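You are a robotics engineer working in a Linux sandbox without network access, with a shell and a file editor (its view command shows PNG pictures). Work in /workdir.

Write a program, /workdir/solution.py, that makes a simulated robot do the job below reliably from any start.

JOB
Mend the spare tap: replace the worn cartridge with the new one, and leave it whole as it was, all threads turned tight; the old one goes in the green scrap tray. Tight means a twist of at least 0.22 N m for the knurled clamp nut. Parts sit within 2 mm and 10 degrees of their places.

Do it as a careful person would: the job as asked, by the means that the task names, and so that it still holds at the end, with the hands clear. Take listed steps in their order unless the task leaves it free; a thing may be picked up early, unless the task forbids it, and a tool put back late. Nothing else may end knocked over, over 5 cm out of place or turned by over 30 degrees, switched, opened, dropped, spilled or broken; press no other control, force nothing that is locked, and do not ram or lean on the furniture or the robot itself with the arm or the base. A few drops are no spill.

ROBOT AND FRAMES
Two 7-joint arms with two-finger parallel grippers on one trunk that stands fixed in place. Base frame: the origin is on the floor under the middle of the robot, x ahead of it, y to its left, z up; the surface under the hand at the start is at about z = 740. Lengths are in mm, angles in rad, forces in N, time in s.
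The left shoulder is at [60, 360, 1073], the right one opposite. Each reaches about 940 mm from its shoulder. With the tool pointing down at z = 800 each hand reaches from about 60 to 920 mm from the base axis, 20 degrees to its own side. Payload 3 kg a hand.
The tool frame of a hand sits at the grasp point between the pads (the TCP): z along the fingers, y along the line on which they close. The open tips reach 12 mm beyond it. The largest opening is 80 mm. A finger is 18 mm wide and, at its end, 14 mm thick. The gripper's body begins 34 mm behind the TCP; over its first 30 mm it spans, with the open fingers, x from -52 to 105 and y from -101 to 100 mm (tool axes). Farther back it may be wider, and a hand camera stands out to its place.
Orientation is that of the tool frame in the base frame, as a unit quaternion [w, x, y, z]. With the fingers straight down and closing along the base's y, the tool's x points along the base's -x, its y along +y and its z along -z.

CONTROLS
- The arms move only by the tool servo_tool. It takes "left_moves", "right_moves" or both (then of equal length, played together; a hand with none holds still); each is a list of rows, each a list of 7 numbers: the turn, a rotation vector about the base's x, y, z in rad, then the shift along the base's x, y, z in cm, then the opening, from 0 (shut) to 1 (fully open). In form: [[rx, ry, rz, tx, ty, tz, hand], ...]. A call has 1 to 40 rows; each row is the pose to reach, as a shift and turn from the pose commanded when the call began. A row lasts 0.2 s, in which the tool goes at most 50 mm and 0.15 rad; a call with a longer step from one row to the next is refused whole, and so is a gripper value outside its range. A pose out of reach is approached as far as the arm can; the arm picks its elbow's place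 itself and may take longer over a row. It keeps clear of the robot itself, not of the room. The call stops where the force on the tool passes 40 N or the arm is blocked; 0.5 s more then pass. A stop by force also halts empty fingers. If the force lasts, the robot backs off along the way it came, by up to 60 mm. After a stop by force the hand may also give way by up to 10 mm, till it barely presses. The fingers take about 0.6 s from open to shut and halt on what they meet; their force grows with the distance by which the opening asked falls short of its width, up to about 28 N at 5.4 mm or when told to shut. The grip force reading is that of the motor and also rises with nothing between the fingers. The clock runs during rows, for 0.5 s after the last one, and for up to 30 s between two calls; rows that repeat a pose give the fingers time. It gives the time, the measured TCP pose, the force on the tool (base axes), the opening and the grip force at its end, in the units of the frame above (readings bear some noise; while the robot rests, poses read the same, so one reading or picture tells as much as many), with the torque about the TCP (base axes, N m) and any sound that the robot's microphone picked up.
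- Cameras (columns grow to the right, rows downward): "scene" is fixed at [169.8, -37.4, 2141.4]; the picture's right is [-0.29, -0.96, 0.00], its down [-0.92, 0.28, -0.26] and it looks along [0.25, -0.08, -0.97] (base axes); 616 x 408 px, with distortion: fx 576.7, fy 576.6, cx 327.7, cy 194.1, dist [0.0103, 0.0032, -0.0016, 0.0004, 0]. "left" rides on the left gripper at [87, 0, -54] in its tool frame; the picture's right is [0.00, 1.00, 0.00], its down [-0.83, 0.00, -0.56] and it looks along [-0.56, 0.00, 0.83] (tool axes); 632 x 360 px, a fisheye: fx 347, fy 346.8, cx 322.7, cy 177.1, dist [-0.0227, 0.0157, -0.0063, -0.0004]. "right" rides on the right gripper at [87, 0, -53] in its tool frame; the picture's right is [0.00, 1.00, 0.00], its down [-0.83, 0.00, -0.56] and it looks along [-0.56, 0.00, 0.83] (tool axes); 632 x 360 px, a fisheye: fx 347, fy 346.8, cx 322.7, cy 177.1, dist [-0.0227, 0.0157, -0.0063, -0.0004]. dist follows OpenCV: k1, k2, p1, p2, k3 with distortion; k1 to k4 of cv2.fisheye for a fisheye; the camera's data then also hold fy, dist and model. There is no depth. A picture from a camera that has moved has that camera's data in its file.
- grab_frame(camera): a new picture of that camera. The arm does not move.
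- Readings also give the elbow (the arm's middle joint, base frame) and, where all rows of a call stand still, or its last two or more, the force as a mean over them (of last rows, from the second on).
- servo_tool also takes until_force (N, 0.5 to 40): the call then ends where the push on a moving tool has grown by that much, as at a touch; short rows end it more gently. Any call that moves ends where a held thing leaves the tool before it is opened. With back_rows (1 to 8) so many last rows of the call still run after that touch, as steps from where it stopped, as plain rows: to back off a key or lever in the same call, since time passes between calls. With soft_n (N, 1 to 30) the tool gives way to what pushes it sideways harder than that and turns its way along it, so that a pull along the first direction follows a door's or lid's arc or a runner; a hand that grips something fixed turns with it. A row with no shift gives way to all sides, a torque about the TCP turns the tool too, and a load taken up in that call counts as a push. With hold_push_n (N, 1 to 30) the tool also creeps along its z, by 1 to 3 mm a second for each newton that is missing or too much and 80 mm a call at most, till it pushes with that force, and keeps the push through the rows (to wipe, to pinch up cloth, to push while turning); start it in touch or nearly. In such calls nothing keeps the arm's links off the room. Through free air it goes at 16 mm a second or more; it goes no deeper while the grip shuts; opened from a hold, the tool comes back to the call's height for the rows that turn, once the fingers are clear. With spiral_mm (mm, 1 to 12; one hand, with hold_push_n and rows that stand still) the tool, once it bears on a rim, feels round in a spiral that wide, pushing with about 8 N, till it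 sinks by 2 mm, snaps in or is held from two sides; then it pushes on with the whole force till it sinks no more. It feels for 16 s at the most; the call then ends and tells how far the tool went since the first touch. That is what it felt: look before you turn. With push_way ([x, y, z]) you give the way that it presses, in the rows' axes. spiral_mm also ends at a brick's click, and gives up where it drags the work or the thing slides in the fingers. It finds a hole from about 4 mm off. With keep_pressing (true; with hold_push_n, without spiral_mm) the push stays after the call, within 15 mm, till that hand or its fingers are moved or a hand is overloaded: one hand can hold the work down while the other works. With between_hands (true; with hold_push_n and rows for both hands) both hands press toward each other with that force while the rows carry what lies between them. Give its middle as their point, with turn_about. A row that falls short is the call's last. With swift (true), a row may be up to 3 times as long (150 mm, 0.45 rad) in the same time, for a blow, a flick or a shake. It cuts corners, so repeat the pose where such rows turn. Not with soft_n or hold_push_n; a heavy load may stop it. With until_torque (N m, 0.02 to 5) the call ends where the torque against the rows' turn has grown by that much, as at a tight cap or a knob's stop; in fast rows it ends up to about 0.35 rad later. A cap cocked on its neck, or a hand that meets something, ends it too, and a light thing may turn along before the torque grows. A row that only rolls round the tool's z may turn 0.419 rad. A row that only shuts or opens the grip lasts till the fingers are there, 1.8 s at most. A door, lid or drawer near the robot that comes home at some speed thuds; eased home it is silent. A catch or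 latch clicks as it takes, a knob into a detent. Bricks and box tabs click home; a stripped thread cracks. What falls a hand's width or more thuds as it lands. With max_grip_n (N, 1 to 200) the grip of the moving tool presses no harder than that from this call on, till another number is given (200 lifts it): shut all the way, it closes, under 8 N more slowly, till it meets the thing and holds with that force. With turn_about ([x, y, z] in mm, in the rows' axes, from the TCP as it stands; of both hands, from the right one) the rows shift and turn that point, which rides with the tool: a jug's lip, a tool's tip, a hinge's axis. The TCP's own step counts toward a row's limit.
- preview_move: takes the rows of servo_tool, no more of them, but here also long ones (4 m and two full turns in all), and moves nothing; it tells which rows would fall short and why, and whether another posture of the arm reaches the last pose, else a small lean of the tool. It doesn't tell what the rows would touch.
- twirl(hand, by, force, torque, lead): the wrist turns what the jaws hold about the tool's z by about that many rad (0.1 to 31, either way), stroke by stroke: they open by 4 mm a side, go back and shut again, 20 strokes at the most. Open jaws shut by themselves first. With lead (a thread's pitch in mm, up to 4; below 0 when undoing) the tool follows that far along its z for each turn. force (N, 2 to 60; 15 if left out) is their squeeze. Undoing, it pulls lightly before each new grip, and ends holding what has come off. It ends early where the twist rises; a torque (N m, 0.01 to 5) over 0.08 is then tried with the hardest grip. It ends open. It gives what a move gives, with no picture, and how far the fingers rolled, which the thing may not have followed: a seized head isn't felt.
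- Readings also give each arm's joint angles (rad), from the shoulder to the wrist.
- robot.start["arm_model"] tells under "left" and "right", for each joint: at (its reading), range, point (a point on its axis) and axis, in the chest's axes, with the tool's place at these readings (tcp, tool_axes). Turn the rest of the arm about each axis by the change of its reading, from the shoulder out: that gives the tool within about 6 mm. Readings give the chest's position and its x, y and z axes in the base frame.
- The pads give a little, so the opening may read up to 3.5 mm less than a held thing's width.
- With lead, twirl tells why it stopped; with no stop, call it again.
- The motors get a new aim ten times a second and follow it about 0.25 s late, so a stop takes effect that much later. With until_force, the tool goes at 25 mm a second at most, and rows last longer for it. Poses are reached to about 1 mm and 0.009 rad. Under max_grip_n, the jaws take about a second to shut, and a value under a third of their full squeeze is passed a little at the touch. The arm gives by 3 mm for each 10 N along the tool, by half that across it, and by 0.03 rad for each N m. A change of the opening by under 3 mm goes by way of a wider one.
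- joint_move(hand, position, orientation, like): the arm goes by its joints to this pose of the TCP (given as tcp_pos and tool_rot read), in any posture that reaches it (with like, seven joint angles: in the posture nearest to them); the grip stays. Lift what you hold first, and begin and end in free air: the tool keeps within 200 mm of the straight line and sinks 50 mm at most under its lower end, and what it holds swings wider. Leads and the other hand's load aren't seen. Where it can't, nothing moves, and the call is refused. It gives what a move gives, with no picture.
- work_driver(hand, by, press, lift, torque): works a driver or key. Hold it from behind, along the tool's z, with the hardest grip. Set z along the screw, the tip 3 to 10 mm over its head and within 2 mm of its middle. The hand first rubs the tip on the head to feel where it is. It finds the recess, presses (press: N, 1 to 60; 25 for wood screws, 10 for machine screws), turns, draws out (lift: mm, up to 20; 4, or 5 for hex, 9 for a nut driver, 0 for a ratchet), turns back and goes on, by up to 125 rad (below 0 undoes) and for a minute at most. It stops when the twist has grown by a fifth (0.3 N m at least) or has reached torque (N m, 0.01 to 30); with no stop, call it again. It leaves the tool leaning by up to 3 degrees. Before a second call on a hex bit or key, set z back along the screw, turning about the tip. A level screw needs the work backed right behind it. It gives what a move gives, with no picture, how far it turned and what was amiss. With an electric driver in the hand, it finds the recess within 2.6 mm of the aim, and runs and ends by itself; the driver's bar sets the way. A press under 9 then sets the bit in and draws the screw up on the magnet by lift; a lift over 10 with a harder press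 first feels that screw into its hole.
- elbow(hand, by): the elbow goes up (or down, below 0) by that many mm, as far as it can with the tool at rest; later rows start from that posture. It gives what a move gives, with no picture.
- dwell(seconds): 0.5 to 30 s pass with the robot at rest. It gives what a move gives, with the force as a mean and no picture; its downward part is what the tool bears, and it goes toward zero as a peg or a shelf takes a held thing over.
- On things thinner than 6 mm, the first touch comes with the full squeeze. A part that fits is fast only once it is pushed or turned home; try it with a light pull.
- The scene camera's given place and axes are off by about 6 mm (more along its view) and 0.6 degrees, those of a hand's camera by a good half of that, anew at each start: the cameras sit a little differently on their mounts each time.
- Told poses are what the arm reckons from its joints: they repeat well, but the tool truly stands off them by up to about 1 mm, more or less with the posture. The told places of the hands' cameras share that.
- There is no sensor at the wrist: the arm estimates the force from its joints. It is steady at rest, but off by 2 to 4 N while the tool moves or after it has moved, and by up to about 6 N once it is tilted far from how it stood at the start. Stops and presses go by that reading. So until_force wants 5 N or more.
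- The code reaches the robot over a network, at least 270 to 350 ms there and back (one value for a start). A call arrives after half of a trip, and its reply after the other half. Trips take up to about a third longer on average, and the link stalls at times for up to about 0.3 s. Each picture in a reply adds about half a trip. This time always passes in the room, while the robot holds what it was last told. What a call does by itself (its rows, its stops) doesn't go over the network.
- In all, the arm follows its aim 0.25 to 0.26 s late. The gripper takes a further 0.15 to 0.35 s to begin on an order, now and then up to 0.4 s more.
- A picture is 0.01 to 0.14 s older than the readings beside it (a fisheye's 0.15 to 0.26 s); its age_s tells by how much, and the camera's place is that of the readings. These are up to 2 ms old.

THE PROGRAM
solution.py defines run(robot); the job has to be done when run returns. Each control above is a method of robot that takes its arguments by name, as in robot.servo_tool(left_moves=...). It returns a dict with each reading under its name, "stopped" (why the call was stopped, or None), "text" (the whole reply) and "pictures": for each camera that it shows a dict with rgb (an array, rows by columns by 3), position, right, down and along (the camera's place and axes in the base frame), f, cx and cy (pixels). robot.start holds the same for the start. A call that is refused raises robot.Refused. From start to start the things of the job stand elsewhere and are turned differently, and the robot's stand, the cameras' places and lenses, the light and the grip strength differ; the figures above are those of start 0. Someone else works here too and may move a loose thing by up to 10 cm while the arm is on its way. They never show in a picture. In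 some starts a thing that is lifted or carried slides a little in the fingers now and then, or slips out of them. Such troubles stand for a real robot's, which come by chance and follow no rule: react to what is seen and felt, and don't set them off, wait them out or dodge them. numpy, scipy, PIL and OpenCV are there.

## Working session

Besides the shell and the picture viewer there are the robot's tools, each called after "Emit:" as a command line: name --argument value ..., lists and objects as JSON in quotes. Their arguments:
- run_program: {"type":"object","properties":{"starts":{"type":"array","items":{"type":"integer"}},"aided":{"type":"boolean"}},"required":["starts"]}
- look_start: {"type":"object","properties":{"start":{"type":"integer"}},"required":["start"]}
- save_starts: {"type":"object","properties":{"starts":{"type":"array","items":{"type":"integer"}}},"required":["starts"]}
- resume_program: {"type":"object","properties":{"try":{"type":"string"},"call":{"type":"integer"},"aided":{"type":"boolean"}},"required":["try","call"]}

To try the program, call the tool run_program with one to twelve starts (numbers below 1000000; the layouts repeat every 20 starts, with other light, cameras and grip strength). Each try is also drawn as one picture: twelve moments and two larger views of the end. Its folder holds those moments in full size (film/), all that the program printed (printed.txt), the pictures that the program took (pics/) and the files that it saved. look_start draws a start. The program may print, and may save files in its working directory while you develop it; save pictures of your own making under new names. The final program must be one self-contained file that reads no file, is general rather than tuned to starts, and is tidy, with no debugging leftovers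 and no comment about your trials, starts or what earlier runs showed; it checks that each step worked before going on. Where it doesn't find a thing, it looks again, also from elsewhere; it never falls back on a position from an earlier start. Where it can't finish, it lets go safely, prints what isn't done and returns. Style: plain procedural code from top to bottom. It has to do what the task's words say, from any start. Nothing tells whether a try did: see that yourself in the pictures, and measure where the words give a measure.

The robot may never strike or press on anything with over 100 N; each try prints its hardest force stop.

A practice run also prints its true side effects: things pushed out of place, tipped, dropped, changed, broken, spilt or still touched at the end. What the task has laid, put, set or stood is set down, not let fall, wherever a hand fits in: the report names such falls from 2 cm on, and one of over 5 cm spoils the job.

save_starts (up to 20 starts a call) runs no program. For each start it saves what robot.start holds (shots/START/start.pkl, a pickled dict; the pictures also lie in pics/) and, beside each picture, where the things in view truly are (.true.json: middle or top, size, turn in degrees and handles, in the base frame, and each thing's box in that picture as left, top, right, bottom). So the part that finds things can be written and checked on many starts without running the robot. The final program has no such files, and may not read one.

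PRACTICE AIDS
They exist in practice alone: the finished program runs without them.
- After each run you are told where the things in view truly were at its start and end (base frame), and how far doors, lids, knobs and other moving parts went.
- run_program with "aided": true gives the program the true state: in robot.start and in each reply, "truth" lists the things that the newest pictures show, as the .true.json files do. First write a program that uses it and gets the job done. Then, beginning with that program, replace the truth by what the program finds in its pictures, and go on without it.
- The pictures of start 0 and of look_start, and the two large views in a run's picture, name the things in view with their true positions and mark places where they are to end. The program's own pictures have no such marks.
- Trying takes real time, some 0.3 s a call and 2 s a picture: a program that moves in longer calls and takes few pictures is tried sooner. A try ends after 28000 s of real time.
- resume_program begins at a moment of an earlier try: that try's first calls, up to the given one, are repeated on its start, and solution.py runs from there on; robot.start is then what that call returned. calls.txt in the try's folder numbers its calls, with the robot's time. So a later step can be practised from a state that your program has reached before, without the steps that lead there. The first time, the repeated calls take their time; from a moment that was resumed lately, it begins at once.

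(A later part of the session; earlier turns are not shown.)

```bash
cd /workdir; awk '/t=16[0-9] /{f=1} /t=225/{f=0} f' runs/022_start5/log.txt | sed -n '/pick ring/,/pick old/p' | cut -c1-185; echo ......; sed -n '/t=31[0-9] /,/t=44[0-9] /p' runs/022_start5/log.txt | grep -v "shot\|search\|examine" | cut -c1-170
```

```text
# pick ring
   plan_grasp ring cost 0.3 hand [ 459.5 -186.7  876.7] y30 lean 0 fall 0.0 0.4s
     t=199 [ 440.4 -445.1  921.9] y50 t2 F[0.1, -0.1, -0.5] Tz0.05 w48.2 q[ 0.  -0.2 -0.3  2.7 -0.1  0.6 -1. ] el=-379  
     t=201 [ 460.  -186.5  922. ] y30 t0 F[-0.1, -0.6, -0.7] Tz-0.02 w48.2 q[ 0.3 -0.1  0.1  2.6  0.   0.6 -0.1] el=-334  
     shot 18
   confirm body True q=0.49 c=[ 459.1 -224.5  807.7] yaw -0.1 tilt 0.0  TRUE body(c=[460.0, -225.0, 808.0] yaw -90 tilt 0) 
     t=205 [ 459.2 -187.1  876.8] y30 t0 F[-0.1, -0.3, 0.0] Tz0.10 w48.2 q[ 0.3  0.   0.1  2.6 -0.   0.5 -0.1] el=-323  
     t=207 [ 459.2 -187.1  876.7] y30 t0 F[0.2, -0.1, -0.4] Tz0.08 w33.1 q[ 0.3  0.   0.1  2.6 -0.   0.5 -0.1] el=-323  
     t=210 [ 459.7 -187.   936.8] y30 t0 F[-0.3, -0.6, -0.7] Tz-0.06 w33.1 q[ 0.3 -0.1  0.1  2.6  0.   0.7 -0.1] el=-337  
     shot 19
   check_grasp ring False q=0.47 c=[ 462.3 -185.6  924.6] yaw -0.2 tilt 2.8 | grasp [-3.2  0.  16.7] yaw -30.0 tilt 177.1 was [-3.2  0.  16.7] yaw -30.0 tilt 177.1 TRUE ring(c=[460.0, -
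# set_down ring
   plan_rest ring cost 37.1 hand [458.4  71.3 756.3] y70 lean 3 fall 0.0 5.4s
     t=219 [458.2  71.5 935.9] y70 t3 F[-1.0, 0.0, -0.5] Tz0.13 w33.1 q[ 0.5  0.3  0.3  2.  -0.2  0.9 -0.3] el=-252  
     t=221 [458.6  71.2 791.1] y70 t3 F[-1.7, 0.5, 1.1] Tz0.16 w33.1 q[ 0.6  0.6  0.3  2.  -0.3  0.6 -0.2] el=-210  
     shot 20
   check_grasp ring True q=0.58 c=[458.7  71.5 780.6] yaw 40.0 tilt 1.7 | grasp [-0.9 -0.  15. ] yaw -30.0 tilt 178.7 was [-3.2  0.  16.7] yaw -30.0 tilt 177.1 TRUE ring(c=[459.0, 71.0,
     t=224 [458.2  71.3 764.7] y70 t3 F[0.0, 0.2, 0.1] Tz0.15 w33.1 q[ 0.6  0.7  0.2  2.  -0.3  0.6 -0.2] el=-202  
     t=227 [458.7  71.2 754.7] y70 t3 F[-0.8, -0.1, 1.0] Tz0.10 w33.1 q[ 0.6  0.7  0.2  2.  -0.3  0.6 -0.2] el=-199 STOP stopped in row 8: TOUCH 
     t=228 [458.8  71.2 754.6] y70 t3 F[1.0, -0.1, 1.1] Tz0.04 w47.1 q[ 0.6  0.7  0.2  2.  -0.3  0.6 -0.2] el=-199  
     t=230 [459.3  74.2 804.6] y70 t3 F[0.2, -0.1, 0.4] Tz0.00 w47.1 q[ 0.6  0.6  0.3  2.  -0.3  0.6 -0.2] el=-214  
     shot 21
     t=232 [459.2  73.6 864.7] y70 t3 F[0.7, 1.1, 0.3] Tz0.05 w80.0 q[ 0.5  0.5  0.3  2.  -0.2  0.7 -0.2] el=-233  
     t=234 [437.1  61.2 865.3] y30 t0 F[-1.4, -0.6, -1.4] Tz0.10 w80.0 q[ 0.6  0.4  0.2  2.2 -0.1  0.6  0.4] el=-235  
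     shot 22
     t=238 [466.5  49.4 865. ] y105 t0 F[0.4, 0.1, 0.3] Tz-0.05 w80.0 q[ 0.4  0.4  0.4  2.1 -0.3  0.6 -0.8] el=-256  
     shot 23
   search ring resting q=0.71 c=[458.9  71.1 743.4] yaw -0.0 tilt 0.9  TRUE ring(c=[459.0, 71.0, 744.0] yaw -50 tilt 0) 
   examine ring 0.71 q=0.71 c=[458.9  71.1 743.4] yaw -0.0 tilt 0.9  TRUE ring(c=[459.0, 71.0, 744.0] yaw -50 tilt 0) 1.2s
   confirm ring False q=0.69 c=[459.   71.1 743.2] yaw -177.1 tilt 178.3  TRUE ring(c=[459.0, 71.0, 744.0] yaw -50 tilt 0) 1.2s
@ 111 take_off ring
@ 111 scrap old
# pick old
# pick ring
   plan_grasp ring cost 4.8 hand [458.9  70.9 752.9] y105 lean 1 fall 0.0 0.2s
     t=307 [459.2  71.  947.2] y105 t1 F[-0.7, 0.4, -0.6] Tz0.09 w48.6 q[ 0.6  0.3  0.3  2.1 -0.1  0.8 -1. ] el=-256  
     t=309 [458.7  70.1 798. ] y105 t1 F[-1.1, -1.0, 1.5] Tz-0.04 w48.6 q[ 0.6  0.6  0.2  2.1 -0.2  0.5 -0.9] el=-212  
     shot 33
     t=311 [458.4  69.7 865.2] y105 t1 F[-0.5, 0.5, -0.3] Tz-0.10 w79.6 q[ 0.6  0.4  0.3  2.1 -0.2  0.6 -0.9] el=-235  
     t=314 [437.9  59.2 865. ] y30 t0 F[-0.7, 0.1, 0.2] Tz0.10 w79.6 q[ 0.8  0.4  0.   2.2 -0.   0.6  0.3] el=-221  
     shot 34
     t=318 [465.3  46.4 865. ] y105 t0 F[-1.2, -1.0, -0.5] Tz0.06 w79.6 q[ 0.6  0.4  0.2  2.1 -0.2  0.6 -0.9] el=-241  
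     shot 35
   search ring resting q=0.69 c=[387.7 106.2 743.3] yaw -0.0 tilt 1.3  TRUE ring(c=[388.0, 106.0, 744.0] yaw -53 tilt 0) 
   examine ring 0.69 q=0.69 c=[387.7 106.2 743.3] yaw -0.0 tilt 1.3  TRUE ring(c=[388.0, 106.0, 744.0] yaw -53 tilt 0) 1.1s
   confirm ring False q=0.69 c=[387.7 106.2 743.3] yaw -0.0 tilt 1.3  TRUE ring(c=[388.0, 106.0, 744.0] yaw -53 tilt 0) 1.1s
   plan_grasp ring cost 0.8 hand [387.7 106.  752.8] y45 lean 1 fall 0.0 0.3s
     t=322 [387.6 105.6 865.1] y45 t1 F[0.1, -1.8, -0.8] Tz0.04 w48.6 q[ 0.8  0.4  0.1  2.2 -0.1  0.6  0.2] el=-212  
     t=324 [387.6 105.  797.7] y45 t1 F[-0.8, 0.0, -1.3] Tz0.03 w48.6 q[ 0.9  0.5  0.1  2.1 -0.   0.5  0.2] el=-181  
     shot 36
   confirm ring True q=0.62 c=[387.5 106.3 743.3] yaw -10.5 tilt 1.3  TRUE ring(c=[388.0, 106.0, 744.0] yaw -53 tilt 0) 
     t=327 [388.1 105.6 765.6] y37 t1 F[-0.3, 0.6, 1.1] Tz0.04 w48.6 q[ 0.9  0.6  0.   2.1 -0.   0.4  0.3] el=-163 STOP stopped in row 5: TOUCH 
     t=328 [388.  105.5 765.6] y37 t1 F[-0.9, -1.3, -0.7] Tz-0.02 w48.6 q[ 0.9  0.6  0.   2.1 -0.   0.4  0.3] el=-163  
     t=330 [386.5 105.  797.7] y35 t1 F[-1.8, -0.1, -1.3] Tz0.00 w48.6 q[ 0.9  0.5  0.   2.1 -0.   0.5  0.4] el=-176  
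  !! pick ring the fingers did not get hold of it
@ 159 put_back ring
     t=332 [386.7 105.  993.2] y35 t1 F[-0.6, -1.1, -0.1] Tz0.00 w79.6 q[ 0.9  0.1  0.1  2.1 -0.   0.9  0.4] el=-259  
     t=334 [292.9  51.7 992.2] y30 t0 F[-1.1, 0.1, 0.0] Tz-0.05 w79.6 q[ 0.9 -0.1  0.1  2.4  0.   0.8  0.5] el=-319  
     t=335 [293.3  51.6 989.6] y30 t0 F[0.0, 0.1, 1.7] Tz0.02 w79.6 q[ 0.9 -0.1  0.1  2.4  0.   0.8  0.5] el=-317  
     shot 37
     t=337 [293.3  51.6 991.9] y30 t0 F[-2.2, 1.4, -1.7] Tz-0.08 w79.6 q[ 0.9 -0.1  0.1  2.4  0.   0.8  0.5] el=-317  
     t=340 [407.6  34.1 992. ] y105 t0 F[-1.5, 1.4, -0.8] Tz0.08 w79.6 q[ 0.8  0.   0.   2.2  0.   0.9 -1. ] el=-290  
     t=341 [406.5  33.6 940.2] y105 t0 F[-1.9, 0.8, 0.9] Tz0.06 w79.6 q[ 0.8  0.1  0.   2.3 -0.   0.7 -1. ] el=-271  
     shot 38
   search ring resting q=0.66 c=[388.2 106.3 743.7] yaw 99.7 tilt 179.1  TRUE ring(c=[388.0, 106.0, 744.0] yaw -53 tilt 0) 
   examine ring 0.66 q=0.66 c=[388.2 106.3 743.7] yaw 99.7 tilt 179.1  TRUE ring(c=[388.0, 106.0, 744.0] yaw -53 tilt 0) 
# pick ring
   plan_grasp ring cost 8.8 hand [388.1 106.1 753.2] y165 lean 1 fall 0.0 0.3s
     t=344 [406.2  33.6 992.7] y105 t0 F[0.3, -0.8, -1.4] Tz-0.11 w48.6 q[ 0.8  0.   0.   2.2  0.   0.9 -1. ] el=-292  
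     t=347 [387.7 105.5 993.1] y165 t1 F[-0.2, 0.0, -0.1] Tz-0.04 w48.6 q[ 0.8  0.1  0.1  2.1 -0.   0.9 -1.9] el=-258  
     t=349 [388.  105.1 797.5] y165 t1 F[-0.2, -0.4, -0.1] Tz0.05 w48.6 q[ 0.9  0.5  0.   2.1 -0.   0.5 -1.9] el=-175  
     shot 39
   confirm ring True q=0.62 c=[388.1 106.3 743.7] yaw -174.4 tilt 0.9  TRUE ring(c=[388.0, 106.0, 744.0] yaw -53 tilt 0) 
     t=352 [388.4 106.5 765.9] y169 t1 F[-1.4, 0.5, 1.2] Tz0.07 w48.6 q[ 0.9  0.6  0.   2.1 -0.1  0.4 -2. ] el=-163 STOP stopped in row 5: TOUCH 
     t=354 [388.3 106.6 765.9] y169 t1 F[-0.9, 0.8, 1.0] Tz0.04 w48.6 q[ 0.9  0.6  0.   2.1 -0.1  0.4 -2. ] el=-163  
     t=355 [387.1 105.7 798.3] y171 t1 F[-0.6, 1.0, 0.5] Tz-0.04 w48.6 q[ 0.9  0.5  0.1  2.1 -0.1  0.5 -2. ] el=-179  
  !! pick ring the fingers did not get hold of it
@ 174 put_back ring
     t=357 [387.3 105.  992.7] y171 t1 F[-0.3, 1.0, -0.3] Tz-0.01 w79.6 q[ 0.8  0.1  0.1  2.1 -0.   0.9 -2. ] el=-259  
     t=362 [293.6  52.  992.9] y30 t0 F[-0.4, -0.1, 0.0] Tz-0.04 w79.6 q[ 0.9 -0.1  0.2  2.4  0.   0.8  0.5] el=-316  
     t=363 [293.7  52.  989.5] y30 t0 F[-0.4, 0.3, 0.3] Tz0.11 w79.6 q[ 0.9 -0.1  0.2  2.4  0.   0.8  0.5] el=-315  
     shot 40
     t=365 [293.4  51.7 991.9] y30 t0 F[-1.5, 0.4, -0.1] Tz0.05 w79.6 q[ 0.9 -0.1  0.2  2.4  0.   0.8  0.5] el=-317  
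     t=368 [335.2 159.6 992.5] y-45 t0 F[-1.4, 0.4, 0.3] Tz-0.05 w79.6 q[ 1.   0.2  0.1  2.  -0.   0.9  1.9] el=-235  
     t=370 [335.  159.7 939.3] y-45 t0 F[-0.8, -0.1, -1.5] Tz0.02 w79.6 q[ 1.   0.3  0.1  2.1 -0.   0.8  1.9] el=-216  
     shot 41
   search ring resting q=0.72 c=[388.2 106.  743.1] yaw -149.7 tilt 178.3  TRUE ring(c=[388.0, 106.0, 744.0] yaw -53 tilt 0) 
   examine ring 0.72 q=0.72 c=[388.2 106.  743.1] yaw -149.7 tilt 178.3  TRUE ring(c=[388.0, 106.0, 744.0] yaw -53 tilt 0) 
# pick ring
   plan_grasp ring cost 6.5 hand [388.3 105.8 752.6] y-60 lean 2 fall 0.0 0.1s
     t=373 [334.9 159.4 994. ] y-45 t0 F[-1.3, 1.8, 0.1] Tz-0.03 w48.6 q[ 1.   0.2  0.1  2.  -0.   0.9  1.9] el=-235  
     t=374 [388.8 104.4 991.8] y-60 t2 F[-0.1, 0.0, -0.2] Tz0.02 w48.6 q[0.9 0.1 0.  2.1 0.  0.9 2. ] el=-257  
     t=376 [388.3 104.1 797.8] y-60 t2 F[-1.7, 0.4, -1.5] Tz0.08 w48.6 q[ 1.1  0.5 -0.1  2.1  0.2  0.5  1.9] el=-165  
     shot 42
   confirm ring True q=0.55 c=[387.4 106.9 743.1] yaw 179.9 tilt 1.7  TRUE ring(c=[388.0, 106.0, 744.0] yaw -53 tilt 0) 
     t=380 [387.8 107.2 752.6] y-60 t2 F[-1.9, -1.1, 1.0] Tz0.14 w48.6 q[ 1.1  0.6 -0.1  2.1  0.2  0.4  1.8] el=-139  
     t=382 [387.8 107.1 752.5] y-60 t2 F[-1.7, 0.9, 1.4] Tz0.11 w33.5 q[ 1.1  0.6 -0.1  2.1  0.2  0.4  1.8] el=-139  
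     t=384 [387.3 107.3 787.7] y-60 t2 F[-2.5, 0.3, -0.5] Tz0.03 w33.5 q[ 1.1  0.6 -0.1  2.1  0.2  0.5  1.8] el=-154  
     shot 43
   check_grasp ring True q=0.63 c=[387.4 107.3 778.7] yaw 179.7 tilt 1.6 | grasp [-0.5 -0.  13.5] yaw -120.0 tilt 176.8 was [-0.2  0.  13.9] yaw 180.0 tilt 180.0 TRUE ring(c=[388.0, 107
# put_on ring
     t=388 [387.8 107.4 994.6] y-60 t2 F[-1.6, 0.9, 0.1] Tz-0.02 w33.5 q[ 1.2  0.1 -0.2  2.1  0.1  0.9  2. ] el=-252  
     t=391 [ 458.5 -187.1  994.1] y30 t0 F[-0.1, -1.5, -0.1] Tz0.16 w33.5 q[ 0.9 -0.3 -0.5  2.5 -0.2  0.8  0. ] el=-396  
     t=393 [ 460.4 -187.2  935.4] y30 t0 F[-0.1, -0.2, -0.2] Tz0.05 w33.5 q[ 1.  -0.1 -0.6  2.6 -0.1  0.7 -0. ] el=-361  
     shot 44
   check_grasp ring False q=0.49 c=[ 462.8 -185.7  924.9] yaw -89.7 tilt 4.2 | grasp [-3.1  0.  15. ] yaw -120.0 tilt 175.9 was [-3.1  0.  15. ] yaw -120.0 tilt 175.9 TRUE ring(c=[461.0
  !! put_on ring it slid in the fingers
@ 194 put_back ring
# put_on ring
     t=395 [ 457.2 -187.5  938.3] y30 t4 F[-0.7, -1.2, 0.3] Tz0.03 w33.5 q[ 1.  -0.1 -0.6  2.5 -0.1  0.8 -0. ] el=-357  
     shot 45
   check_grasp ring True q=0.50 c=[ 458.9 -186.5  927.5] yaw -90.2 tilt 0.1 | grasp [-3.   0.  15.2] yaw -120.0 tilt 176.0 was [-3.1  0.  15. ] yaw -120.0 tilt 175.9 TRUE ring(c=[458.0,
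   confirm body True q=0.55 c=[ 459.1 -224.6  807.7] yaw -0.0 tilt 0.0  TRUE body(c=[460.0, -225.0, 808.0] yaw -90 tilt 0) 
     t=397 [ 458.1 -187.8  932. ] y30 t4 F[-1.1, 0.5, -0.3] Tz0.20 w33.5 q[ 1.  -0.1 -0.6  2.5 -0.1  0.7 -0. ] el=-352  
     t=399 [ 457.2 -187.9  895.5] y30 t4 F[-0.4, 0.8, 0.5] Tz0.11 w33.5 q[ 1.   0.  -0.6  2.6 -0.   0.6 -0.1] el=-325  
     t=401 [ 457.6 -187.3  889.9] y30 t4 F[0.2, 0.4, -0.7] Tz0.16 w33.5 q[ 1.   0.  -0.5  2.6  0.   0.6 -0.1] el=-320 STOP stopped in row 6: TOUCH 
     t=405 [ 459.4 -186.9  875.8] y30 t4 F[-1.3, -0.8, -1.2] Tz0.04 w33.5 q[ 1.   0.1 -0.5  2.6  0.1  0.6 -0.2] el=-307 STOP stopped in row 5: it sank and bears again, or is held from t
     t=406 [ 459.4 -186.9  875.8] y30 t4 F[-1.6, -1.8, -1.3] Tz0.00 w47.5 q[ 1.   0.1 -0.5  2.6  0.1  0.6 -0.2] el=-307  
     t=408 [ 462.7 -185.8  925.4] y30 t4 F[-0.6, 0.4, -1.0] Tz-0.04 w47.5 q[ 0.9 -0.1 -0.5  2.5 -0.   0.7 -0.1] el=-342  
     shot 46
   confirm body True q=0.55 c=[ 459.1 -224.9  807.7] yaw -0.0 tilt 0.0  TRUE body(c=[460.0, -225.0, 808.0] yaw -90 tilt 0) 
   check_seat ring None q=0.63 c=[ 459.2 -187.   866.1] yaw -0.0 tilt 0.6  TRUE ring(c=[460.0, -187.0, 867.0] yaw 36 tilt 0) 
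@ 203 put_back ring
@ 203 put_back nut
# pick nut
   plan_grasp nut cost 0.7 hand [ 439.3 -448.8  766.7] y45 lean 0 fall 0.0 0.4s
     t=411 [ 462.3 -185.7  993. ] y30 t4 F[-1.6, 0.4, 0.6] Tz0.03 w63.4 q[ 0.9 -0.2 -0.5  2.5 -0.1  0.9 -0. ] el=-378  
     t=413 [ 453.1 -289.1  991.4] y36 t3 F[-0.4, 0.5, -0.4] Tz0.12 w63.4 q[ 0.8 -0.4 -0.6  2.6 -0.3  0.9 -0.2] el=-432 STOP stopped in row 4: the arm was blocked (forearm on something o
     t=415 [ 463.  -184.7  993. ] y30 t4 F[0.1, 0.9, -1.1] Tz0.07 w63.4 q[ 0.9 -0.2 -0.5  2.5 -0.1  0.9 -0. ] el=-379  
  !! pick nut the arm was stopped on its way
@ 206 put_back nut
# pick nut
   plan_grasp nut cost 6.3 hand [ 439.3 -448.8  766.7] y-60 lean 0 fall 0.0 0.2s
     t=418 [ 443.  -405.9  992.7] y-46 t1 F[-1.6, 0.5, 0.5] Tz0.08 w63.4 q[ 0.4 -0.4 -0.6  2.7 -0.3  0.9  0.9] el=-427 STOP stopped in row 12: the arm was blocked 
     t=420 [ 443.8 -390.3  992.9] y-40 t1 F[0.5, 0.5, 0.3] Tz0.10 w63.4 q[ 0.4 -0.4 -0.5  2.7 -0.3  0.9  0.8] el=-428 STOP stopped in row 3: the arm was blocked 
  !! pick nut the arm was stopped on its way
@ 208 put_back nut
# pick nut
   plan_grasp nut cost 5.7 hand [ 439.3 -448.8  766.7] y120 lean 0 fall 0.0 0.2s
     t=423 [ 442.6 -394.5  990.7] y-34 t1 F[-1.6, -1.2, 0.8] Tz0.04 w63.4 q[ 0.4 -0.4 -0.5  2.7 -0.3  0.9  0.7] el=-420 STOP stopped in row 3: the arm was blocked (forearm on something 
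     t=424 [ 444.  -390.6  993.3] y-40 t1 F[-2.2, 0.8, -0.4] Tz-0.03 w63.4 q[ 0.4 -0.4 -0.5  2.7 -0.2  0.9  0.8] el=-418  
  !! pick nut the arm was stopped on its way
@ 210 put_back nut
# pick nut
   plan_grasp nut cost 3.7 hand [ 439.3 -448.8  766.7] y90 lean 0 fall 0.0 0.4s
     t=428 [ 442.7 -404.7  991.7] y-9 t1 F[-1.2, 0.1, 0.4] Tz0.04 w63.4 q[ 0.4 -0.4 -0.5  2.7 -0.3  0.9  0.3] el=-421 STOP stopped in row 6: the arm was blocked (forearm on something ou
     t=430 [ 444.6 -390.4  993.2] y-40 t1 F[0.0, 0.8, -1.6] Tz0.02 w63.4 q[ 0.3 -0.4 -0.4  2.7 -0.2  0.9  0.8] el=-405  
  !! pick nut the arm was stopped on its way
@ 212 put_back nut
# pick nut
   plan_grasp nut cost 6.3 hand [ 439.3 -448.8  766.7] y-60 lean 0 fall 0.0 0.1s
     t=432 [ 438.1 -448.8  993.2] y-60 t0 F[-0.6, 0.9, -0.2] Tz-0.01 w63.4 q[ 0.2 -0.4 -0.4  2.7 -0.2  0.8  1. ] el=-401  
     t=434 [ 440.4 -448.6  812.3] y-60 t0 F[-1.8, -1.2, -1.5] Tz0.03 w63.4 q[ 0.2  0.2 -0.4  2.7  0.2  0.3  0.6] el=-363  
     shot 47
   confirm nut True q=0.57 c=[ 439.4 -447.5  752.7] yaw 104.9 tilt 0.0  TRUE nut(c=[440.0, -449.0, 753.0] yaw -65 tilt 0) 
     t=437 [ 438.2 -447.3  766.2] y-60 t0 F[-0.3, -0.8, 0.6] Tz0.11 w63.4 q[ 0.1  0.3 -0.2  2.7  0.5  0.1  0.5] el=-360  
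     t=440 [ 438.5 -447.5  766.6] y-60 t0 F[-0.4, -1.2, -0.1] Tz0.05 w49.7 q[ 0.1  0.3 -0.2  2.7  0.5  0.1  0.4] el=-362  
     t=442 [ 438.5 -447.3  801.2] y-60 t0 F[-0.4, 0.7, -2.8] Tz-0.05 w49.7 q[ 0.2  0.2 -0.4  2.7  0.3  0.2  0.6] el=-359  
     shot 48
   check_grasp nut True q=0.56 c=[ 439.  -448.1  787. ] yaw 104.8 tilt 0.5 | grasp [-1.1 -0.  27.2] yaw 165.0 tilt 179.5 was [-0.4 -0.  26.9] yaw -148.0 tilt 180.0 TRUE nut(c=[439.0, -4
# put_on nut
     t=446 [ 438.8 -448.  1007. ] y-60 t0 F[-1.1, 0.3, -2.1] Tz-0.07 w49.7 q[ 0.2 -0.4 -0.4  2.7 -0.2  0.9  1. ] el=-407  
     t=449 [ 410.1 -125.9 1006.9] y-60 t0 F[0.9, 0.1, -0.7] Tz0.05 w49.7 q[ 0.6 -0.3  0.   2.6  0.   0.9  1.6] el=-365  
     t=452 [ 410.1 -127.1 1007. ] y30 t0 F[-0.7, -1.0, -1.0] Tz0.04 w49.7 q[ 0.8 -0.3 -0.2  2.6 -0.1  0.9  0.1] el=-381  
     t=454 [ 458.7 -187.1 1006.9] y30 t0 F[-1.2, -0.2, -2.5] Tz0.03 w49.7 q[ 0.7 -0.3 -0.3  2.5 -0.1  0.9 -0. ] el=-380  
     t=456 [ 458.8 -187.5  949. ] y30 t0 F[-2.2, 0.2, -1.0] Tz0.10 w49.7 q[ 0.7 -0.1 -0.3  2.6 -0.1  0.7 -0.1] el=-359  
     shot 49
   check_grasp nut True q=0.70 c=[ 459.4 -187.2  934.8] yaw -165.0 tilt 0.7 | grasp [-0.7 -0.  27.2] yaw 165.0 tilt 179.5 was [-0.4 -0.  26.9] yaw -148.0 tilt 180.0 TRUE nut(c=[460.0, -
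< truncated lines 169-237 >
...-30.0 tilt 178.5 was [-0.1 -0.  29.2] yaw -25.8 tilt 180.0 TRUE dome(c=[460.0, -1
   confirm body True q=0.53 c=[ 459.  -225.   807.7] yaw -0.3 tilt 0.0  TRUE body(c=[459.0, -225.0, 808.0] yaw -90 tilt 0) 
     t=586 [ 459.1 -187.6  946.6] y30 t0 F[-0.3, -0.9, -0.8] Tz0.04 w56.9 q[ 0.  -0.1  0.4  2.6  0.1  0.7 -0.2] el=-327  
     t=588 [ 459.7 -186.9  909. ] y29 t0 F[-2.5, -1.7, 0.2] Tz0.13 w56.9 q[-0.  -0.   0.4  2.6  0.   0.6 -0.1] el=-327  
     t=593 [ 458.3 -186.9  876.3] y29 t0 F[-2.8, 2.6, -1.2] Tz0.26 w56.9 q[-0.   0.   0.4  2.6 -0.   0.5 -0.1] el=-328 STOP stopped in row 19: TOUCH 
     t=594 [ 458.7 -186.9  877. ] y29 t0 F[0.9, 0.5, 0.2] Tz0.02 w70.9 q[-0.   0.   0.4  2.6 -0.   0.5 -0.1] el=-328  
     t=596 [ 458.1 -186.8  926.8] y29 t0 F[-1.5, 1.2, 1.5] Tz-0.08 w70.9 q[ 0.  -0.1  0.4  2.6  0.1  0.6 -0.1] el=-327  
     shot 55
   confirm body True q=0.47 c=[ 459.1 -225.   807.7] yaw -0.3 tilt 0.0  TRUE body(c=[459.0, -225.0, 808.0] yaw -90 tilt 0) 
   check_seat dome None q=0.53 c=[ 459.4 -186.9  867.9] yaw -0.3 tilt 0.2  TRUE dome(c=[460.0, -187.0, 869.0] yaw -86 tilt 0) 
@ 286 put_back dome
@ 286 put_back lever
# pick lever
   plan_grasp lever cost 3.0 hand [ 508.6 -412.7  753.4] y-9 lean 0 fall 0.0 0.0s
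     t=599 [ 458.4 -187.2  992.7] y30 t0 F[-0.5, -1.4, 0.3] Tz0.10 w39.9 q[ 0.  -0.2  0.4  2.5  0.1  0.8 -0.2] el=-328  
     t=601 [ 458.8 -187.   992.6] y30 t0 F[-0.6, -0.6, 0.1] Tz0.13 w39.9 q[ 0.5 -0.2 -0.1  2.5 -0.   0.8 -0.1] el=-361  
     t=603 [ 508.5 -413.3  991.6] y-9 t0 F[-1.3, -0.4, 0.0] Tz0.09 w39.9 q[ 0.2 -0.2 -0.3  2.5 -0.1  0.8  0.1] el=-379  
     t=605 [ 507.9 -411.9  799. ] y-10 t0 F[-1.0, -0.5, 0.8] Tz-0.01 w39.9 q[ 0.2  0.3 -0.2  2.5  0.2  0.3 -0.1] el=-349  
     shot 56
   confirm lever True q=0.59 c=[ 474.8 -407.1  752. ] yaw -9.3 tilt 0.0  TRUE lever(c=[476.0, -408.0, 752.0] yaw -99 tilt 0) 
     t=608 [ 507.8 -412.7  753. ] y-9 t0 F[-1.0, -0.7, 0.2] Tz0.13 w39.9 q[ 0.1  0.5 -0.1  2.5  0.3  0.2 -0.2] el=-354  
     t=610 [ 507.7 -412.7  752.9] y-9 t0 F[-0.4, -0.3, 0.4] Tz0.15 w25.2 q[ 0.1  0.5 -0.1  2.5  0.3  0.2 -0.2] el=-354  
     t=612 [ 508.5 -412.6  788.4] y-9 t0 F[-0.3, 0.5, -0.3] Tz-0.06 w25.2 q[ 0.1  0.3 -0.2  2.5  0.3  0.3 -0.1] el=-352  
     shot 57
   check_grasp lever True q=0.49 c=[ 476.3 -407.2  786.5] yaw -9.4 tilt 1.0 | grasp [-1.1 -0.  13.4] yaw -0.2 tilt 178.7 was [-0.1  0.  12.9] yaw -1.5 tilt 180.0 TRUE lever(c=[476.0, -4
# put_on lever
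     t=616 [ 508.1 -412.8  992.9] y-9 t0 F[0.3, 0.4, -1.8] Tz0.00 w25.2 q[ 0.2 -0.2 -0.3  2.5 -0.1  0.8  0.1] el=-381  
     t=619 [ 459.3 -186.6  993.4] y0 t0 F[-0.8, -0.8, -0.9] Tz-0.09 w25.2 q[ 0.4 -0.2 -0.   2.5  0.   0.8  0.4] el=-357  
     t=620 [ 459.7 -188.   935.5] y-1 t0 F[-2.2, -1.0, 0.2] Tz0.11 w25.2 q[ 0.4 -0.1  0.   2.6 -0.   0.7  0.4] el=-341  
     shot 58
   check_grasp lever True q=0.44 c=[ 426.1 -187.3  933.6] yaw -1.2 tilt 1.6 | grasp [-0.1 -0.  13. ] yaw -0.2 tilt 178.7 was [-0.1  0.  12.9] yaw -1.5 tilt 180.0 TRUE lever(c=[427.0, -1
   confirm body True q=0.33 c=[ 459.2 -224.5  807.7] yaw -0.4 tilt 0.0  TRUE body(c=[459.0, -225.0, 808.0] yaw -90 tilt 0) 
     t=622 [ 458.7 -186.3  930.5] y-1 t0 F[-0.8, 0.7, 0.4] Tz0.10 w25.2 q[ 0.4 -0.1  0.   2.6  0.   0.6  0.4] el=-339  
     t=624 [ 459.7 -186.4  924.7] y-0 t0 F[-0.5, 0.5, -0.5] Tz0.11 w25.2 q[ 0.4 -0.1  0.   2.6 -0.   0.6  0.4] el=-337  
     t=625 [ 459.6 -186.3  919.5] y-0 t0 F[-2.2, -0.5, 2.1] Tz0.16 w25.2 q[ 0.4 -0.1  0.   2.6 -0.   0.6  0.4] el=-336 STOP stopped in row 4: TOUCH 
     t=631 [ 458.  -187.2  903.9] y1 t0 F[-1.5, 0.5, 1.6] Tz0.00 w25.2 q[ 0.4 -0.   0.   2.6 -0.   0.6  0.4] el=-332 STOP stopped in row 5: it sank and bears again, or is held from two 
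     t=633 [ 458.  -187.2  903.9] y1 t0 F[-1.4, -0.2, 0.3] Tz0.14 w39.3 q[ 0.4 -0.   0.   2.6 -0.   0.6  0.4] el=-332  
     t=635 [ 457.5 -187.6  954. ] y1 t0 F[-1.0, 0.1, 0.0] Tz-0.03 w39.3 q[ 0.4 -0.2  0.   2.6  0.   0.7  0.4] el=-346  
     shot 59
   confirm body True q=0.37 c=[ 459.5 -225.4  807.7] yaw 0.2 tilt 0.0  TRUE body(c=[459.0, -225.0, 808.0] yaw -90 tilt 0) 
   check_seat lever None q=0.60 c=[ 425.4 -187.8  900.7] yaw 0.6 tilt 2.5  TRUE lever(c=[426.0, -188.0, 902.0] yaw -89 tilt 3) 
@ 306 put_back lever
@ 306 check_tray old
     t=637 [ 458.  -187.3  992.6] y1 t0 F[-1.2, -1.4, 0.9] Tz-0.06 w39.3 q[ 0.4 -0.2  0.   2.6  0.   0.8  0.4] el=-356  
     t=639 [391.8 -30.5 990.9] y15 t0 F[-1.2, 0.1, -0.6] Tz0.07 w39.3 q[ 0.6 -0.1  0.2  2.4  0.   0.8  0.5] el=-325  
     t=641 [393.  -30.6 886.3] y15 t0 F[-0.4, -0.6, -0.4] Tz0.13 w39.3 q[ 0.6  0.1  0.2  2.5 -0.   0.5  0.5] el=-286  
     shot 60
     t=644 [392.6 -30.7 993. ] y15 t0 F[-1.6, -1.0, -0.9] Tz0.00 w39.3 q[ 0.6 -0.1  0.2  2.4  0.   0.8  0.5] el=-325  
     t=646 [416.7 -48.7 991.5] y90 t0 F[-0.8, 0.1, -0.7] Tz0.03 w39.3 q[ 0.6 -0.1  0.1  2.4  0.   0.8 -0.9] el=-326  
     t=648 [416.4 -48.9 886.5] y90 t0 F[-0.6, 0.4, 0.5] Tz0.11 w39.3 q[ 0.6  0.1  0.1  2.5 -0.   0.6 -0.8] el=-288  
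     shot 61
     t=650 [416.3 -49.  886.6] y90 t0 F[-2.4, 0.4, 0.0] Tz0.07 w53.2 q[ 0.6  0.1  0.1  2.5 -0.   0.6 -0.8] el=-288  
     t=652 [ 416.9  -49.4 1079.8] y90 t0 F[-0.1, 0.5, 0.6] Tz0.02 w53.2 q[ 0.6 -0.2  0.1  2.3  0.   1.1 -0.9] el=-346  
......
     t=311 [458.4  69.7 865.2] y105 t1 F[-0.5, 0.5, -0.3] Tz-0.10 w79.6 q[ 0.6  0.4  0.3  2.1 -0.2  0.6 -0.9] el=-235  
     t=314 [437.9  59.2 865. ] y30 t0 F[-0.7, 0.1, 0.2] Tz0.10 w79.6 q[ 0.8  0.4  0.   2.2 -0.   0.6  0.3] el=-221  
     t=318 [465.3  46.4 865. ] y105 t0 F[-1.2, -1.0, -0.5] Tz0.06 w79.6 q[ 0.6  0.4  0.2  2.1 -0.2  0.6 -0.9] el=-241  
   confirm ring False q=0.69 c=[387.7 106.2 743.3] yaw -0.0 tilt 1.3  TRUE ring(c=[388.0, 106.0, 744.0] yaw -53 tilt 0) 1.1s
   plan_grasp ring cost 0.8 hand [387.7 106.  752.8] y45 lean 1 fall 0.0 0.3s
     t=322 [387.6 105.6 865.1] y45 t1 F[0.1, -1.8, -0.8] Tz0.04 w48.6 q[ 0.8  0.4  0.1  2.2 -0.1  0.6  0.2] el=-212  
     t=324 [387.6 105.  797.7] y45 t1 F[-0.8, 0.0, -1.3] Tz0.03 w48.6 q[ 0.9  0.5  0.1  2.1 -0.   0.5  0.2] el=-181  
   confirm ring True q=0.62 c=[387.5 106.3 743.3] yaw -10.5 tilt 1.3  TRUE ring(c=[388.0, 106.0, 744.0] yaw -53 tilt 0) 
     t=327 [388.1 105.6 765.6] y37 t1 F[-0.3, 0.6, 1.1] Tz0.04 w48.6 q[ 0.9  0.6  0.   2.1 -0.   0.4  0.3] el=-163 STOP stopped in row 5: TOUCH 
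     t=328 [388.  105.5 765.6] y37 t1 F[-0.9, -1.3, -0.7] Tz-0.02 w48.6 q[ 0.9  0.6  0.   2.1 -0.   0.4  0.3] el=-163  
     t=330 [386.5 105.  797.7] y35 t1 F[-1.8, -0.1, -1.3] Tz0.00 w48.6 q[ 0.9  0.5  0.   2.1 -0.   0.5  0.4] el=-176  
  !! pick ring the fingers did not get hold of it
@ 159 put_back ring
     t=332 [386.7 105.  993.2] y35 t1 F[-0.6, -1.1, -0.1] Tz0.00 w79.6 q[ 0.9  0.1  0.1  2.1 -0.   0.9  0.4] el=-259  
     t=334 [292.9  51.7 992.2] y30 t0 F[-1.1, 0.1, 0.0] Tz-0.05 w79.6 q[ 0.9 -0.1  0.1  2.4  0.   0.8  0.5] el=-319  
     t=335 [293.3  51.6 989.6] y30 t0 F[0.0, 0.1, 1.7] Tz0.02 w79.6 q[ 0.9 -0.1  0.1  2.4  0.   0.8  0.5] el=-317  
     t=337 [293.3  51.6 991.9] y30 t0 F[-2.2, 1.4, -1.7] Tz-0.08 w79.6 q[ 0.9 -0.1  0.1  2.4  0.   0.8  0.5] el=-317  
     t=340 [407.6  34.1 992. ] y105 t0 F[-1.5, 1.4, -0.8] Tz0.08 w79.6 q[ 0.8  0.   0.   2.2  0.   0.9 -1. ] el=-290  
     t=341 [406.5  33.6 940.2] y105 t0 F[-1.9, 0.8, 0.9] Tz0.06 w79.6 q[ 0.8  0.1  0.   2.3 -0.   0.7 -1. ] el=-271  
# pick ring
   plan_grasp ring cost 8.8 hand [388.1 106.1 753.2] y165 lean 1 fall 0.0 0.3s
     t=344 [406.2  33.6 992.7] y105 t0 F[0.3, -0.8, -1.4] Tz-0.11 w48.6 q[ 0.8  0.   0.   2.2  0.   0.9 -1. ] el=-292  
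     t=347 [387.7 105.5 993.1] y165 t1 F[-0.2, 0.0, -0.1] Tz-0.04 w48.6 q[ 0.8  0.1  0.1  2.1 -0.   0.9 -1.9] el=-258  
     t=349 [388.  105.1 797.5] y165 t1 F[-0.2, -0.4, -0.1] Tz0.05 w48.6 q[ 0.9  0.5  0.   2.1 -0.   0.5 -1.9] el=-175  
   confirm ring True q=0.62 c=[388.1 106.3 743.7] yaw -174.4 tilt 0.9  TRUE ring(c=[388.0, 106.0, 744.0] yaw -53 tilt 0) 
     t=352 [388.4 106.5 765.9] y169 t1 F[-1.4, 0.5, 1.2] Tz0.07 w48.6 q[ 0.9  0.6  0.   2.1 -0.1  0.4 -2. ] el=-163 STOP stopped in row 5: TOUCH 
     t=354 [388.3 106.6 765.9] y169 t1 F[-0.9, 0.8, 1.0] Tz0.04 w48.6 q[ 0.9  0.6  0.   2.1 -0.1  0.4 -2. ] el=-163  
     t=355 [387.1 105.7 798.3] y171 t1 F[-0.6, 1.0, 0.5] Tz-0.04 w48.6 q[ 0.9  0.5  0.1  2.1 -0.1  0.5 -2. ] el=-179  
  !! pick ring the fingers did not get hold of it
@ 174 put_back ring
     t=357 [387.3 105.  992.7] y171 t1 F[-0.3, 1.0, -0.3] Tz-0.01 w79.6 q[ 0.8  0.1  0.1  2.1 -0.   0.9 -2. ] el=-259  
     t=362 [293.6  52.  992.9] y30 t0 F[-0.4, -0.1, 0.0] Tz-0.04 w79.6 q[ 0.9 -0.1  0.2  2.4  0.   0.8  0.5] el=-316  
     t=363 [293.7  52.  989.5] y30 t0 F[-0.4, 0.3, 0.3] Tz0.11 w79.6 q[ 0.9 -0.1  0.2  2.4  0.   0.8  0.5] el=-315  
     t=365 [293.4  51.7 991.9] y30 t0 F[-1.5, 0.4, -0.1] Tz0.05 w79.6 q[ 0.9 -0.1  0.2  2.4  0.   0.8  0.5] el=-317  
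     t=368 [335.2 159.6 992.5] y-45 t0 F[-1.4, 0.4, 0.3] Tz-0.05 w79.6 q[ 1.   0.2  0.1  2.  -0.   0.9  1.9] el=-235  
     t=370 [335.  159.7 939.3] y-45 t0 F[-0.8, -0.1, -1.5] Tz0.02 w79.6 q[ 1.   0.3  0.1  2.1 -0.   0.8  1.9] el=-216  
# pick ring
   plan_grasp ring cost 6.5 hand [388.3 105.8 752.6] y-60 lean 2 fall 0.0 0.1s
     t=373 [334.9 159.4 994. ] y-45 t0 F[-1.3, 1.8, 0.1] Tz-0.03 w48.6 q[ 1.   0.2  0.1  2.  -0.   0.9  1.9] el=-235  
     t=374 [388.8 104.4 991.8] y-60 t2 F[-0.1, 0.0, -0.2] Tz0.02 w48.6 q[0.9 0.1 0.  2.1 0.  0.9 2. ] el=-257  
     t=376 [388.3 104.1 797.8] y-60 t2 F[-1.7, 0.4, -1.5] Tz0.08 w48.6 q[ 1.1  0.5 -0.1  2.1  0.2  0.5  1.9] el=-165  
   confirm ring True q=0.55 c=[387.4 106.9 743.1] yaw 179.9 tilt 1.7  TRUE ring(c=[388.0, 106.0, 744.0] yaw -53 tilt 0) 
     t=380 [387.8 107.2 752.6] y-60 t2 F[-1.9, -1.1, 1.0] Tz0.14 w48.6 q[ 1.1  0.6 -0.1  2.1  0.2  0.4  1.8] el=-139  
     t=382 [387.8 107.1 752.5] y-60 t2 F[-1.7, 0.9, 1.4] Tz0.11 w33.5 q[ 1.1  0.6 -0.1  2.1  0.2  0.4  1.8] el=-139  
     t=384 [387.3 107.3 787.7] y-60 t2 F[-2.5, 0.3, -0.5] Tz0.03 w33.5 q[ 1.1  0.6 -0.1  2.1  0.2  0.5  1.8] el=-154  
   check_grasp ring True q=0.63 c=[387.4 107.3 778.7] yaw 179.7 tilt 1.6 | grasp [-0.5 -0.  13.5] yaw -120.0 tilt 176.8 was [-0.2  0.  13.9] yaw 180.0 tilt 180.0 TRUE rin
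# put_on ring
     t=388 [387.8 107.4 994.6] y-60 t2 F[-1.6, 0.9, 0.1] Tz-0.02 w33.5 q[ 1.2  0.1 -0.2  2.1  0.1  0.9  2. ] el=-252  
     t=391 [ 458.5 -187.1  994.1] y30 t0 F[-0.1, -1.5, -0.1] Tz0.16 w33.5 q[ 0.9 -0.3 -0.5  2.5 -0.2  0.8  0. ] el=-396  
     t=393 [ 460.4 -187.2  935.4] y30 t0 F[-0.1, -0.2, -0.2] Tz0.05 w33.5 q[ 1.  -0.1 -0.6  2.6 -0.1  0.7 -0. ] el=-361  
   check_grasp ring False q=0.49 c=[ 462.8 -185.7  924.9] yaw -89.7 tilt 4.2 | grasp [-3.1  0.  15. ] yaw -120.0 tilt 175.9 was [-3.1  0.  15. ] yaw -120.0 tilt 175.9 TRU
  !! put_on ring it slid in the fingers
@ 194 put_back ring
# put_on ring
     t=395 [ 457.2 -187.5  938.3] y30 t4 F[-0.7, -1.2, 0.3] Tz0.03 w33.5 q[ 1.  -0.1 -0.6  2.5 -0.1  0.8 -0. ] el=-357  
   check_grasp ring True q=0.50 c=[ 458.9 -186.5  927.5] yaw -90.2 tilt 0.1 | grasp [-3.   0.  15.2] yaw -120.0 tilt 176.0 was [-3.1  0.  15. ] yaw -120.0 tilt 175.9 TRUE
   confirm body True q=0.55 c=[ 459.1 -224.6  807.7] yaw -0.0 tilt 0.0  TRUE body(c=[460.0, -225.0, 808.0] yaw -90 tilt 0) 
     t=397 [ 458.1 -187.8  932. ] y30 t4 F[-1.1, 0.5, -0.3] Tz0.20 w33.5 q[ 1.  -0.1 -0.6  2.5 -0.1  0.7 -0. ] el=-352  
     t=399 [ 457.2 -187.9  895.5] y30 t4 F[-0.4, 0.8, 0.5] Tz0.11 w33.5 q[ 1.   0.  -0.6  2.6 -0.   0.6 -0.1] el=-325  
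     t=401 [ 457.6 -187.3  889.9] y30 t4 F[0.2, 0.4, -0.7] Tz0.16 w33.5 q[ 1.   0.  -0.5  2.6  0.   0.6 -0.1] el=-320 STOP stopped in row 6: TOUCH 
     t=405 [ 459.4 -186.9  875.8] y30 t4 F[-1.3, -0.8, -1.2] Tz0.04 w33.5 q[ 1.   0.1 -0.5  2.6  0.1  0.6 -0.2] el=-307 STOP stopped in row 5: it sank and bears again, or
     t=406 [ 459.4 -186.9  875.8] y30 t4 F[-1.6, -1.8, -1.3] Tz0.00 w47.5 q[ 1.   0.1 -0.5  2.6  0.1  0.6 -0.2] el=-307  
     t=408 [ 462.7 -185.8  925.4] y30 t4 F[-0.6, 0.4, -1.0] Tz-0.04 w47.5 q[ 0.9 -0.1 -0.5  2.5 -0.   0.7 -0.1] el=-342  
   confirm body True q=0.55 c=[ 459.1 -224.9  807.7] yaw -0.0 tilt 0.0  TRUE body(c=[460.0, -225.0, 808.0] yaw -90 tilt 0) 
   check_seat ring None q=0.63 c=[ 459.2 -187.   866.1] yaw -0.0 tilt 0.6  TRUE ring(c=[460.0, -187.0, 867.0] yaw 36 tilt 0) 
@ 203 put_back ring
@ 203 put_back nut
# pick nut
   plan_grasp nut cost 0.7 hand [ 439.3 -448.8  766.7] y45 lean 0 fall 0.0 0.4s
     t=411 [ 462.3 -185.7  993. ] y30 t4 F[-1.6, 0.4, 0.6] Tz0.03 w63.4 q[ 0.9 -0.2 -0.5  2.5 -0.1  0.9 -0. ] el=-378  
     t=413 [ 453.1 -289.1  991.4] y36 t3 F[-0.4, 0.5, -0.4] Tz0.12 w63.4 q[ 0.8 -0.4 -0.6  2.6 -0.3  0.9 -0.2] el=-432 STOP stopped in row 4: the arm was blocked (forearm
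     t=415 [ 463.  -184.7  993. ] y30 t4 F[0.1, 0.9, -1.1] Tz0.07 w63.4 q[ 0.9 -0.2 -0.5  2.5 -0.1  0.9 -0. ] el=-379  
  !! pick nut the arm was stopped on its way
@ 206 put_back nut
# pick nut
   plan_grasp nut cost 6.3 hand [ 439.3 -448.8  766.7] y-60 lean 0 fall 0.0 0.2s
     t=418 [ 443.  -405.9  992.7] y-46 t1 F[-1.6, 0.5, 0.5] Tz0.08 w63.4 q[ 0.4 -0.4 -0.6  2.7 -0.3  0.9  0.9] el=-427 STOP stopped in row 12: the arm was blocked 
     t=420 [ 443.8 -390.3  992.9] y-40 t1 F[0.5, 0.5, 0.3] Tz0.10 w63.4 q[ 0.4 -0.4 -0.5  2.7 -0.3  0.9  0.8] el=-428 STOP stopped in row 3: the arm was blocked 
  !! pick nut the arm was stopped on its way
@ 208 put_back nut
# pick nut
   plan_grasp nut cost 5.7 hand [ 439.3 -448.8  766.7] y120 lean 0 fall 0.0 0.2s
     t=423 [ 442.6 -394.5  990.7] y-34 t1 F[-1.6, -1.2, 0.8] Tz0.04 w63.4 q[ 0.4 -0.4 -0.5  2.7 -0.3  0.9  0.7] el=-420 STOP stopped in row 3: the arm was blocked (forear
     t=424 [ 444.  -390.6  993.3] y-40 t1 F[-2.2, 0.8, -0.4] Tz-0.03 w63.4 q[ 0.4 -0.4 -0.5  2.7 -0.2  0.9  0.8] el=-418  
  !! pick nut the arm was stopped on its way
@ 210 put_back nut
# pick nut
   plan_grasp nut cost 3.7 hand [ 439.3 -448.8  766.7] y90 lean 0 fall 0.0 0.4s
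     t=428 [ 442.7 -404.7  991.7] y-9 t1 F[-1.2, 0.1, 0.4] Tz0.04 w63.4 q[ 0.4 -0.4 -0.5  2.7 -0.3  0.9  0.3] el=-421 STOP stopped in row 6: the arm was blocked (forearm 
     t=430 [ 444.6 -390.4  993.2] y-40 t1 F[0.0, 0.8, -1.6] Tz0.02 w63.4 q[ 0.3 -0.4 -0.4  2.7 -0.2  0.9  0.8] el=-405  
  !! pick nut the arm was stopped on its way
@ 212 put_back nut
# pick nut
   plan_grasp nut cost 6.3 hand [ 439.3 -448.8  766.7] y-60 lean 0 fall 0.0 0.1s
     t=432 [ 438.1 -448.8  993.2] y-60 t0 F[-0.6, 0.9, -0.2] Tz-0.01 w63.4 q[ 0.2 -0.4 -0.4  2.7 -0.2  0.8  1. ] el=-401  
     t=434 [ 440.4 -448.6  812.3] y-60 t0 F[-1.8, -1.2, -1.5] Tz0.03 w63.4 q[ 0.2  0.2 -0.4  2.7  0.2  0.3  0.6] el=-363  
   confirm nut True q=0.57 c=[ 439.4 -447.5  752.7] yaw 104.9 tilt 0.0  TRUE nut(c=[440.0, -449.0, 753.0] yaw -65 tilt 0) 
     t=437 [ 438.2 -447.3  766.2] y-60 t0 F[-0.3, -0.8, 0.6] Tz0.11 w63.4 q[ 0.1  0.3 -0.2  2.7  0.5  0.1  0.5] el=-360  
     t=440 [ 438.5 -447.5  766.6] y-60 t0 F[-0.4, -1.2, -0.1] Tz0.05 w49.7 q[ 0.1  0.3 -0.2  2.7  0.5  0.1  0.4] el=-362  
```

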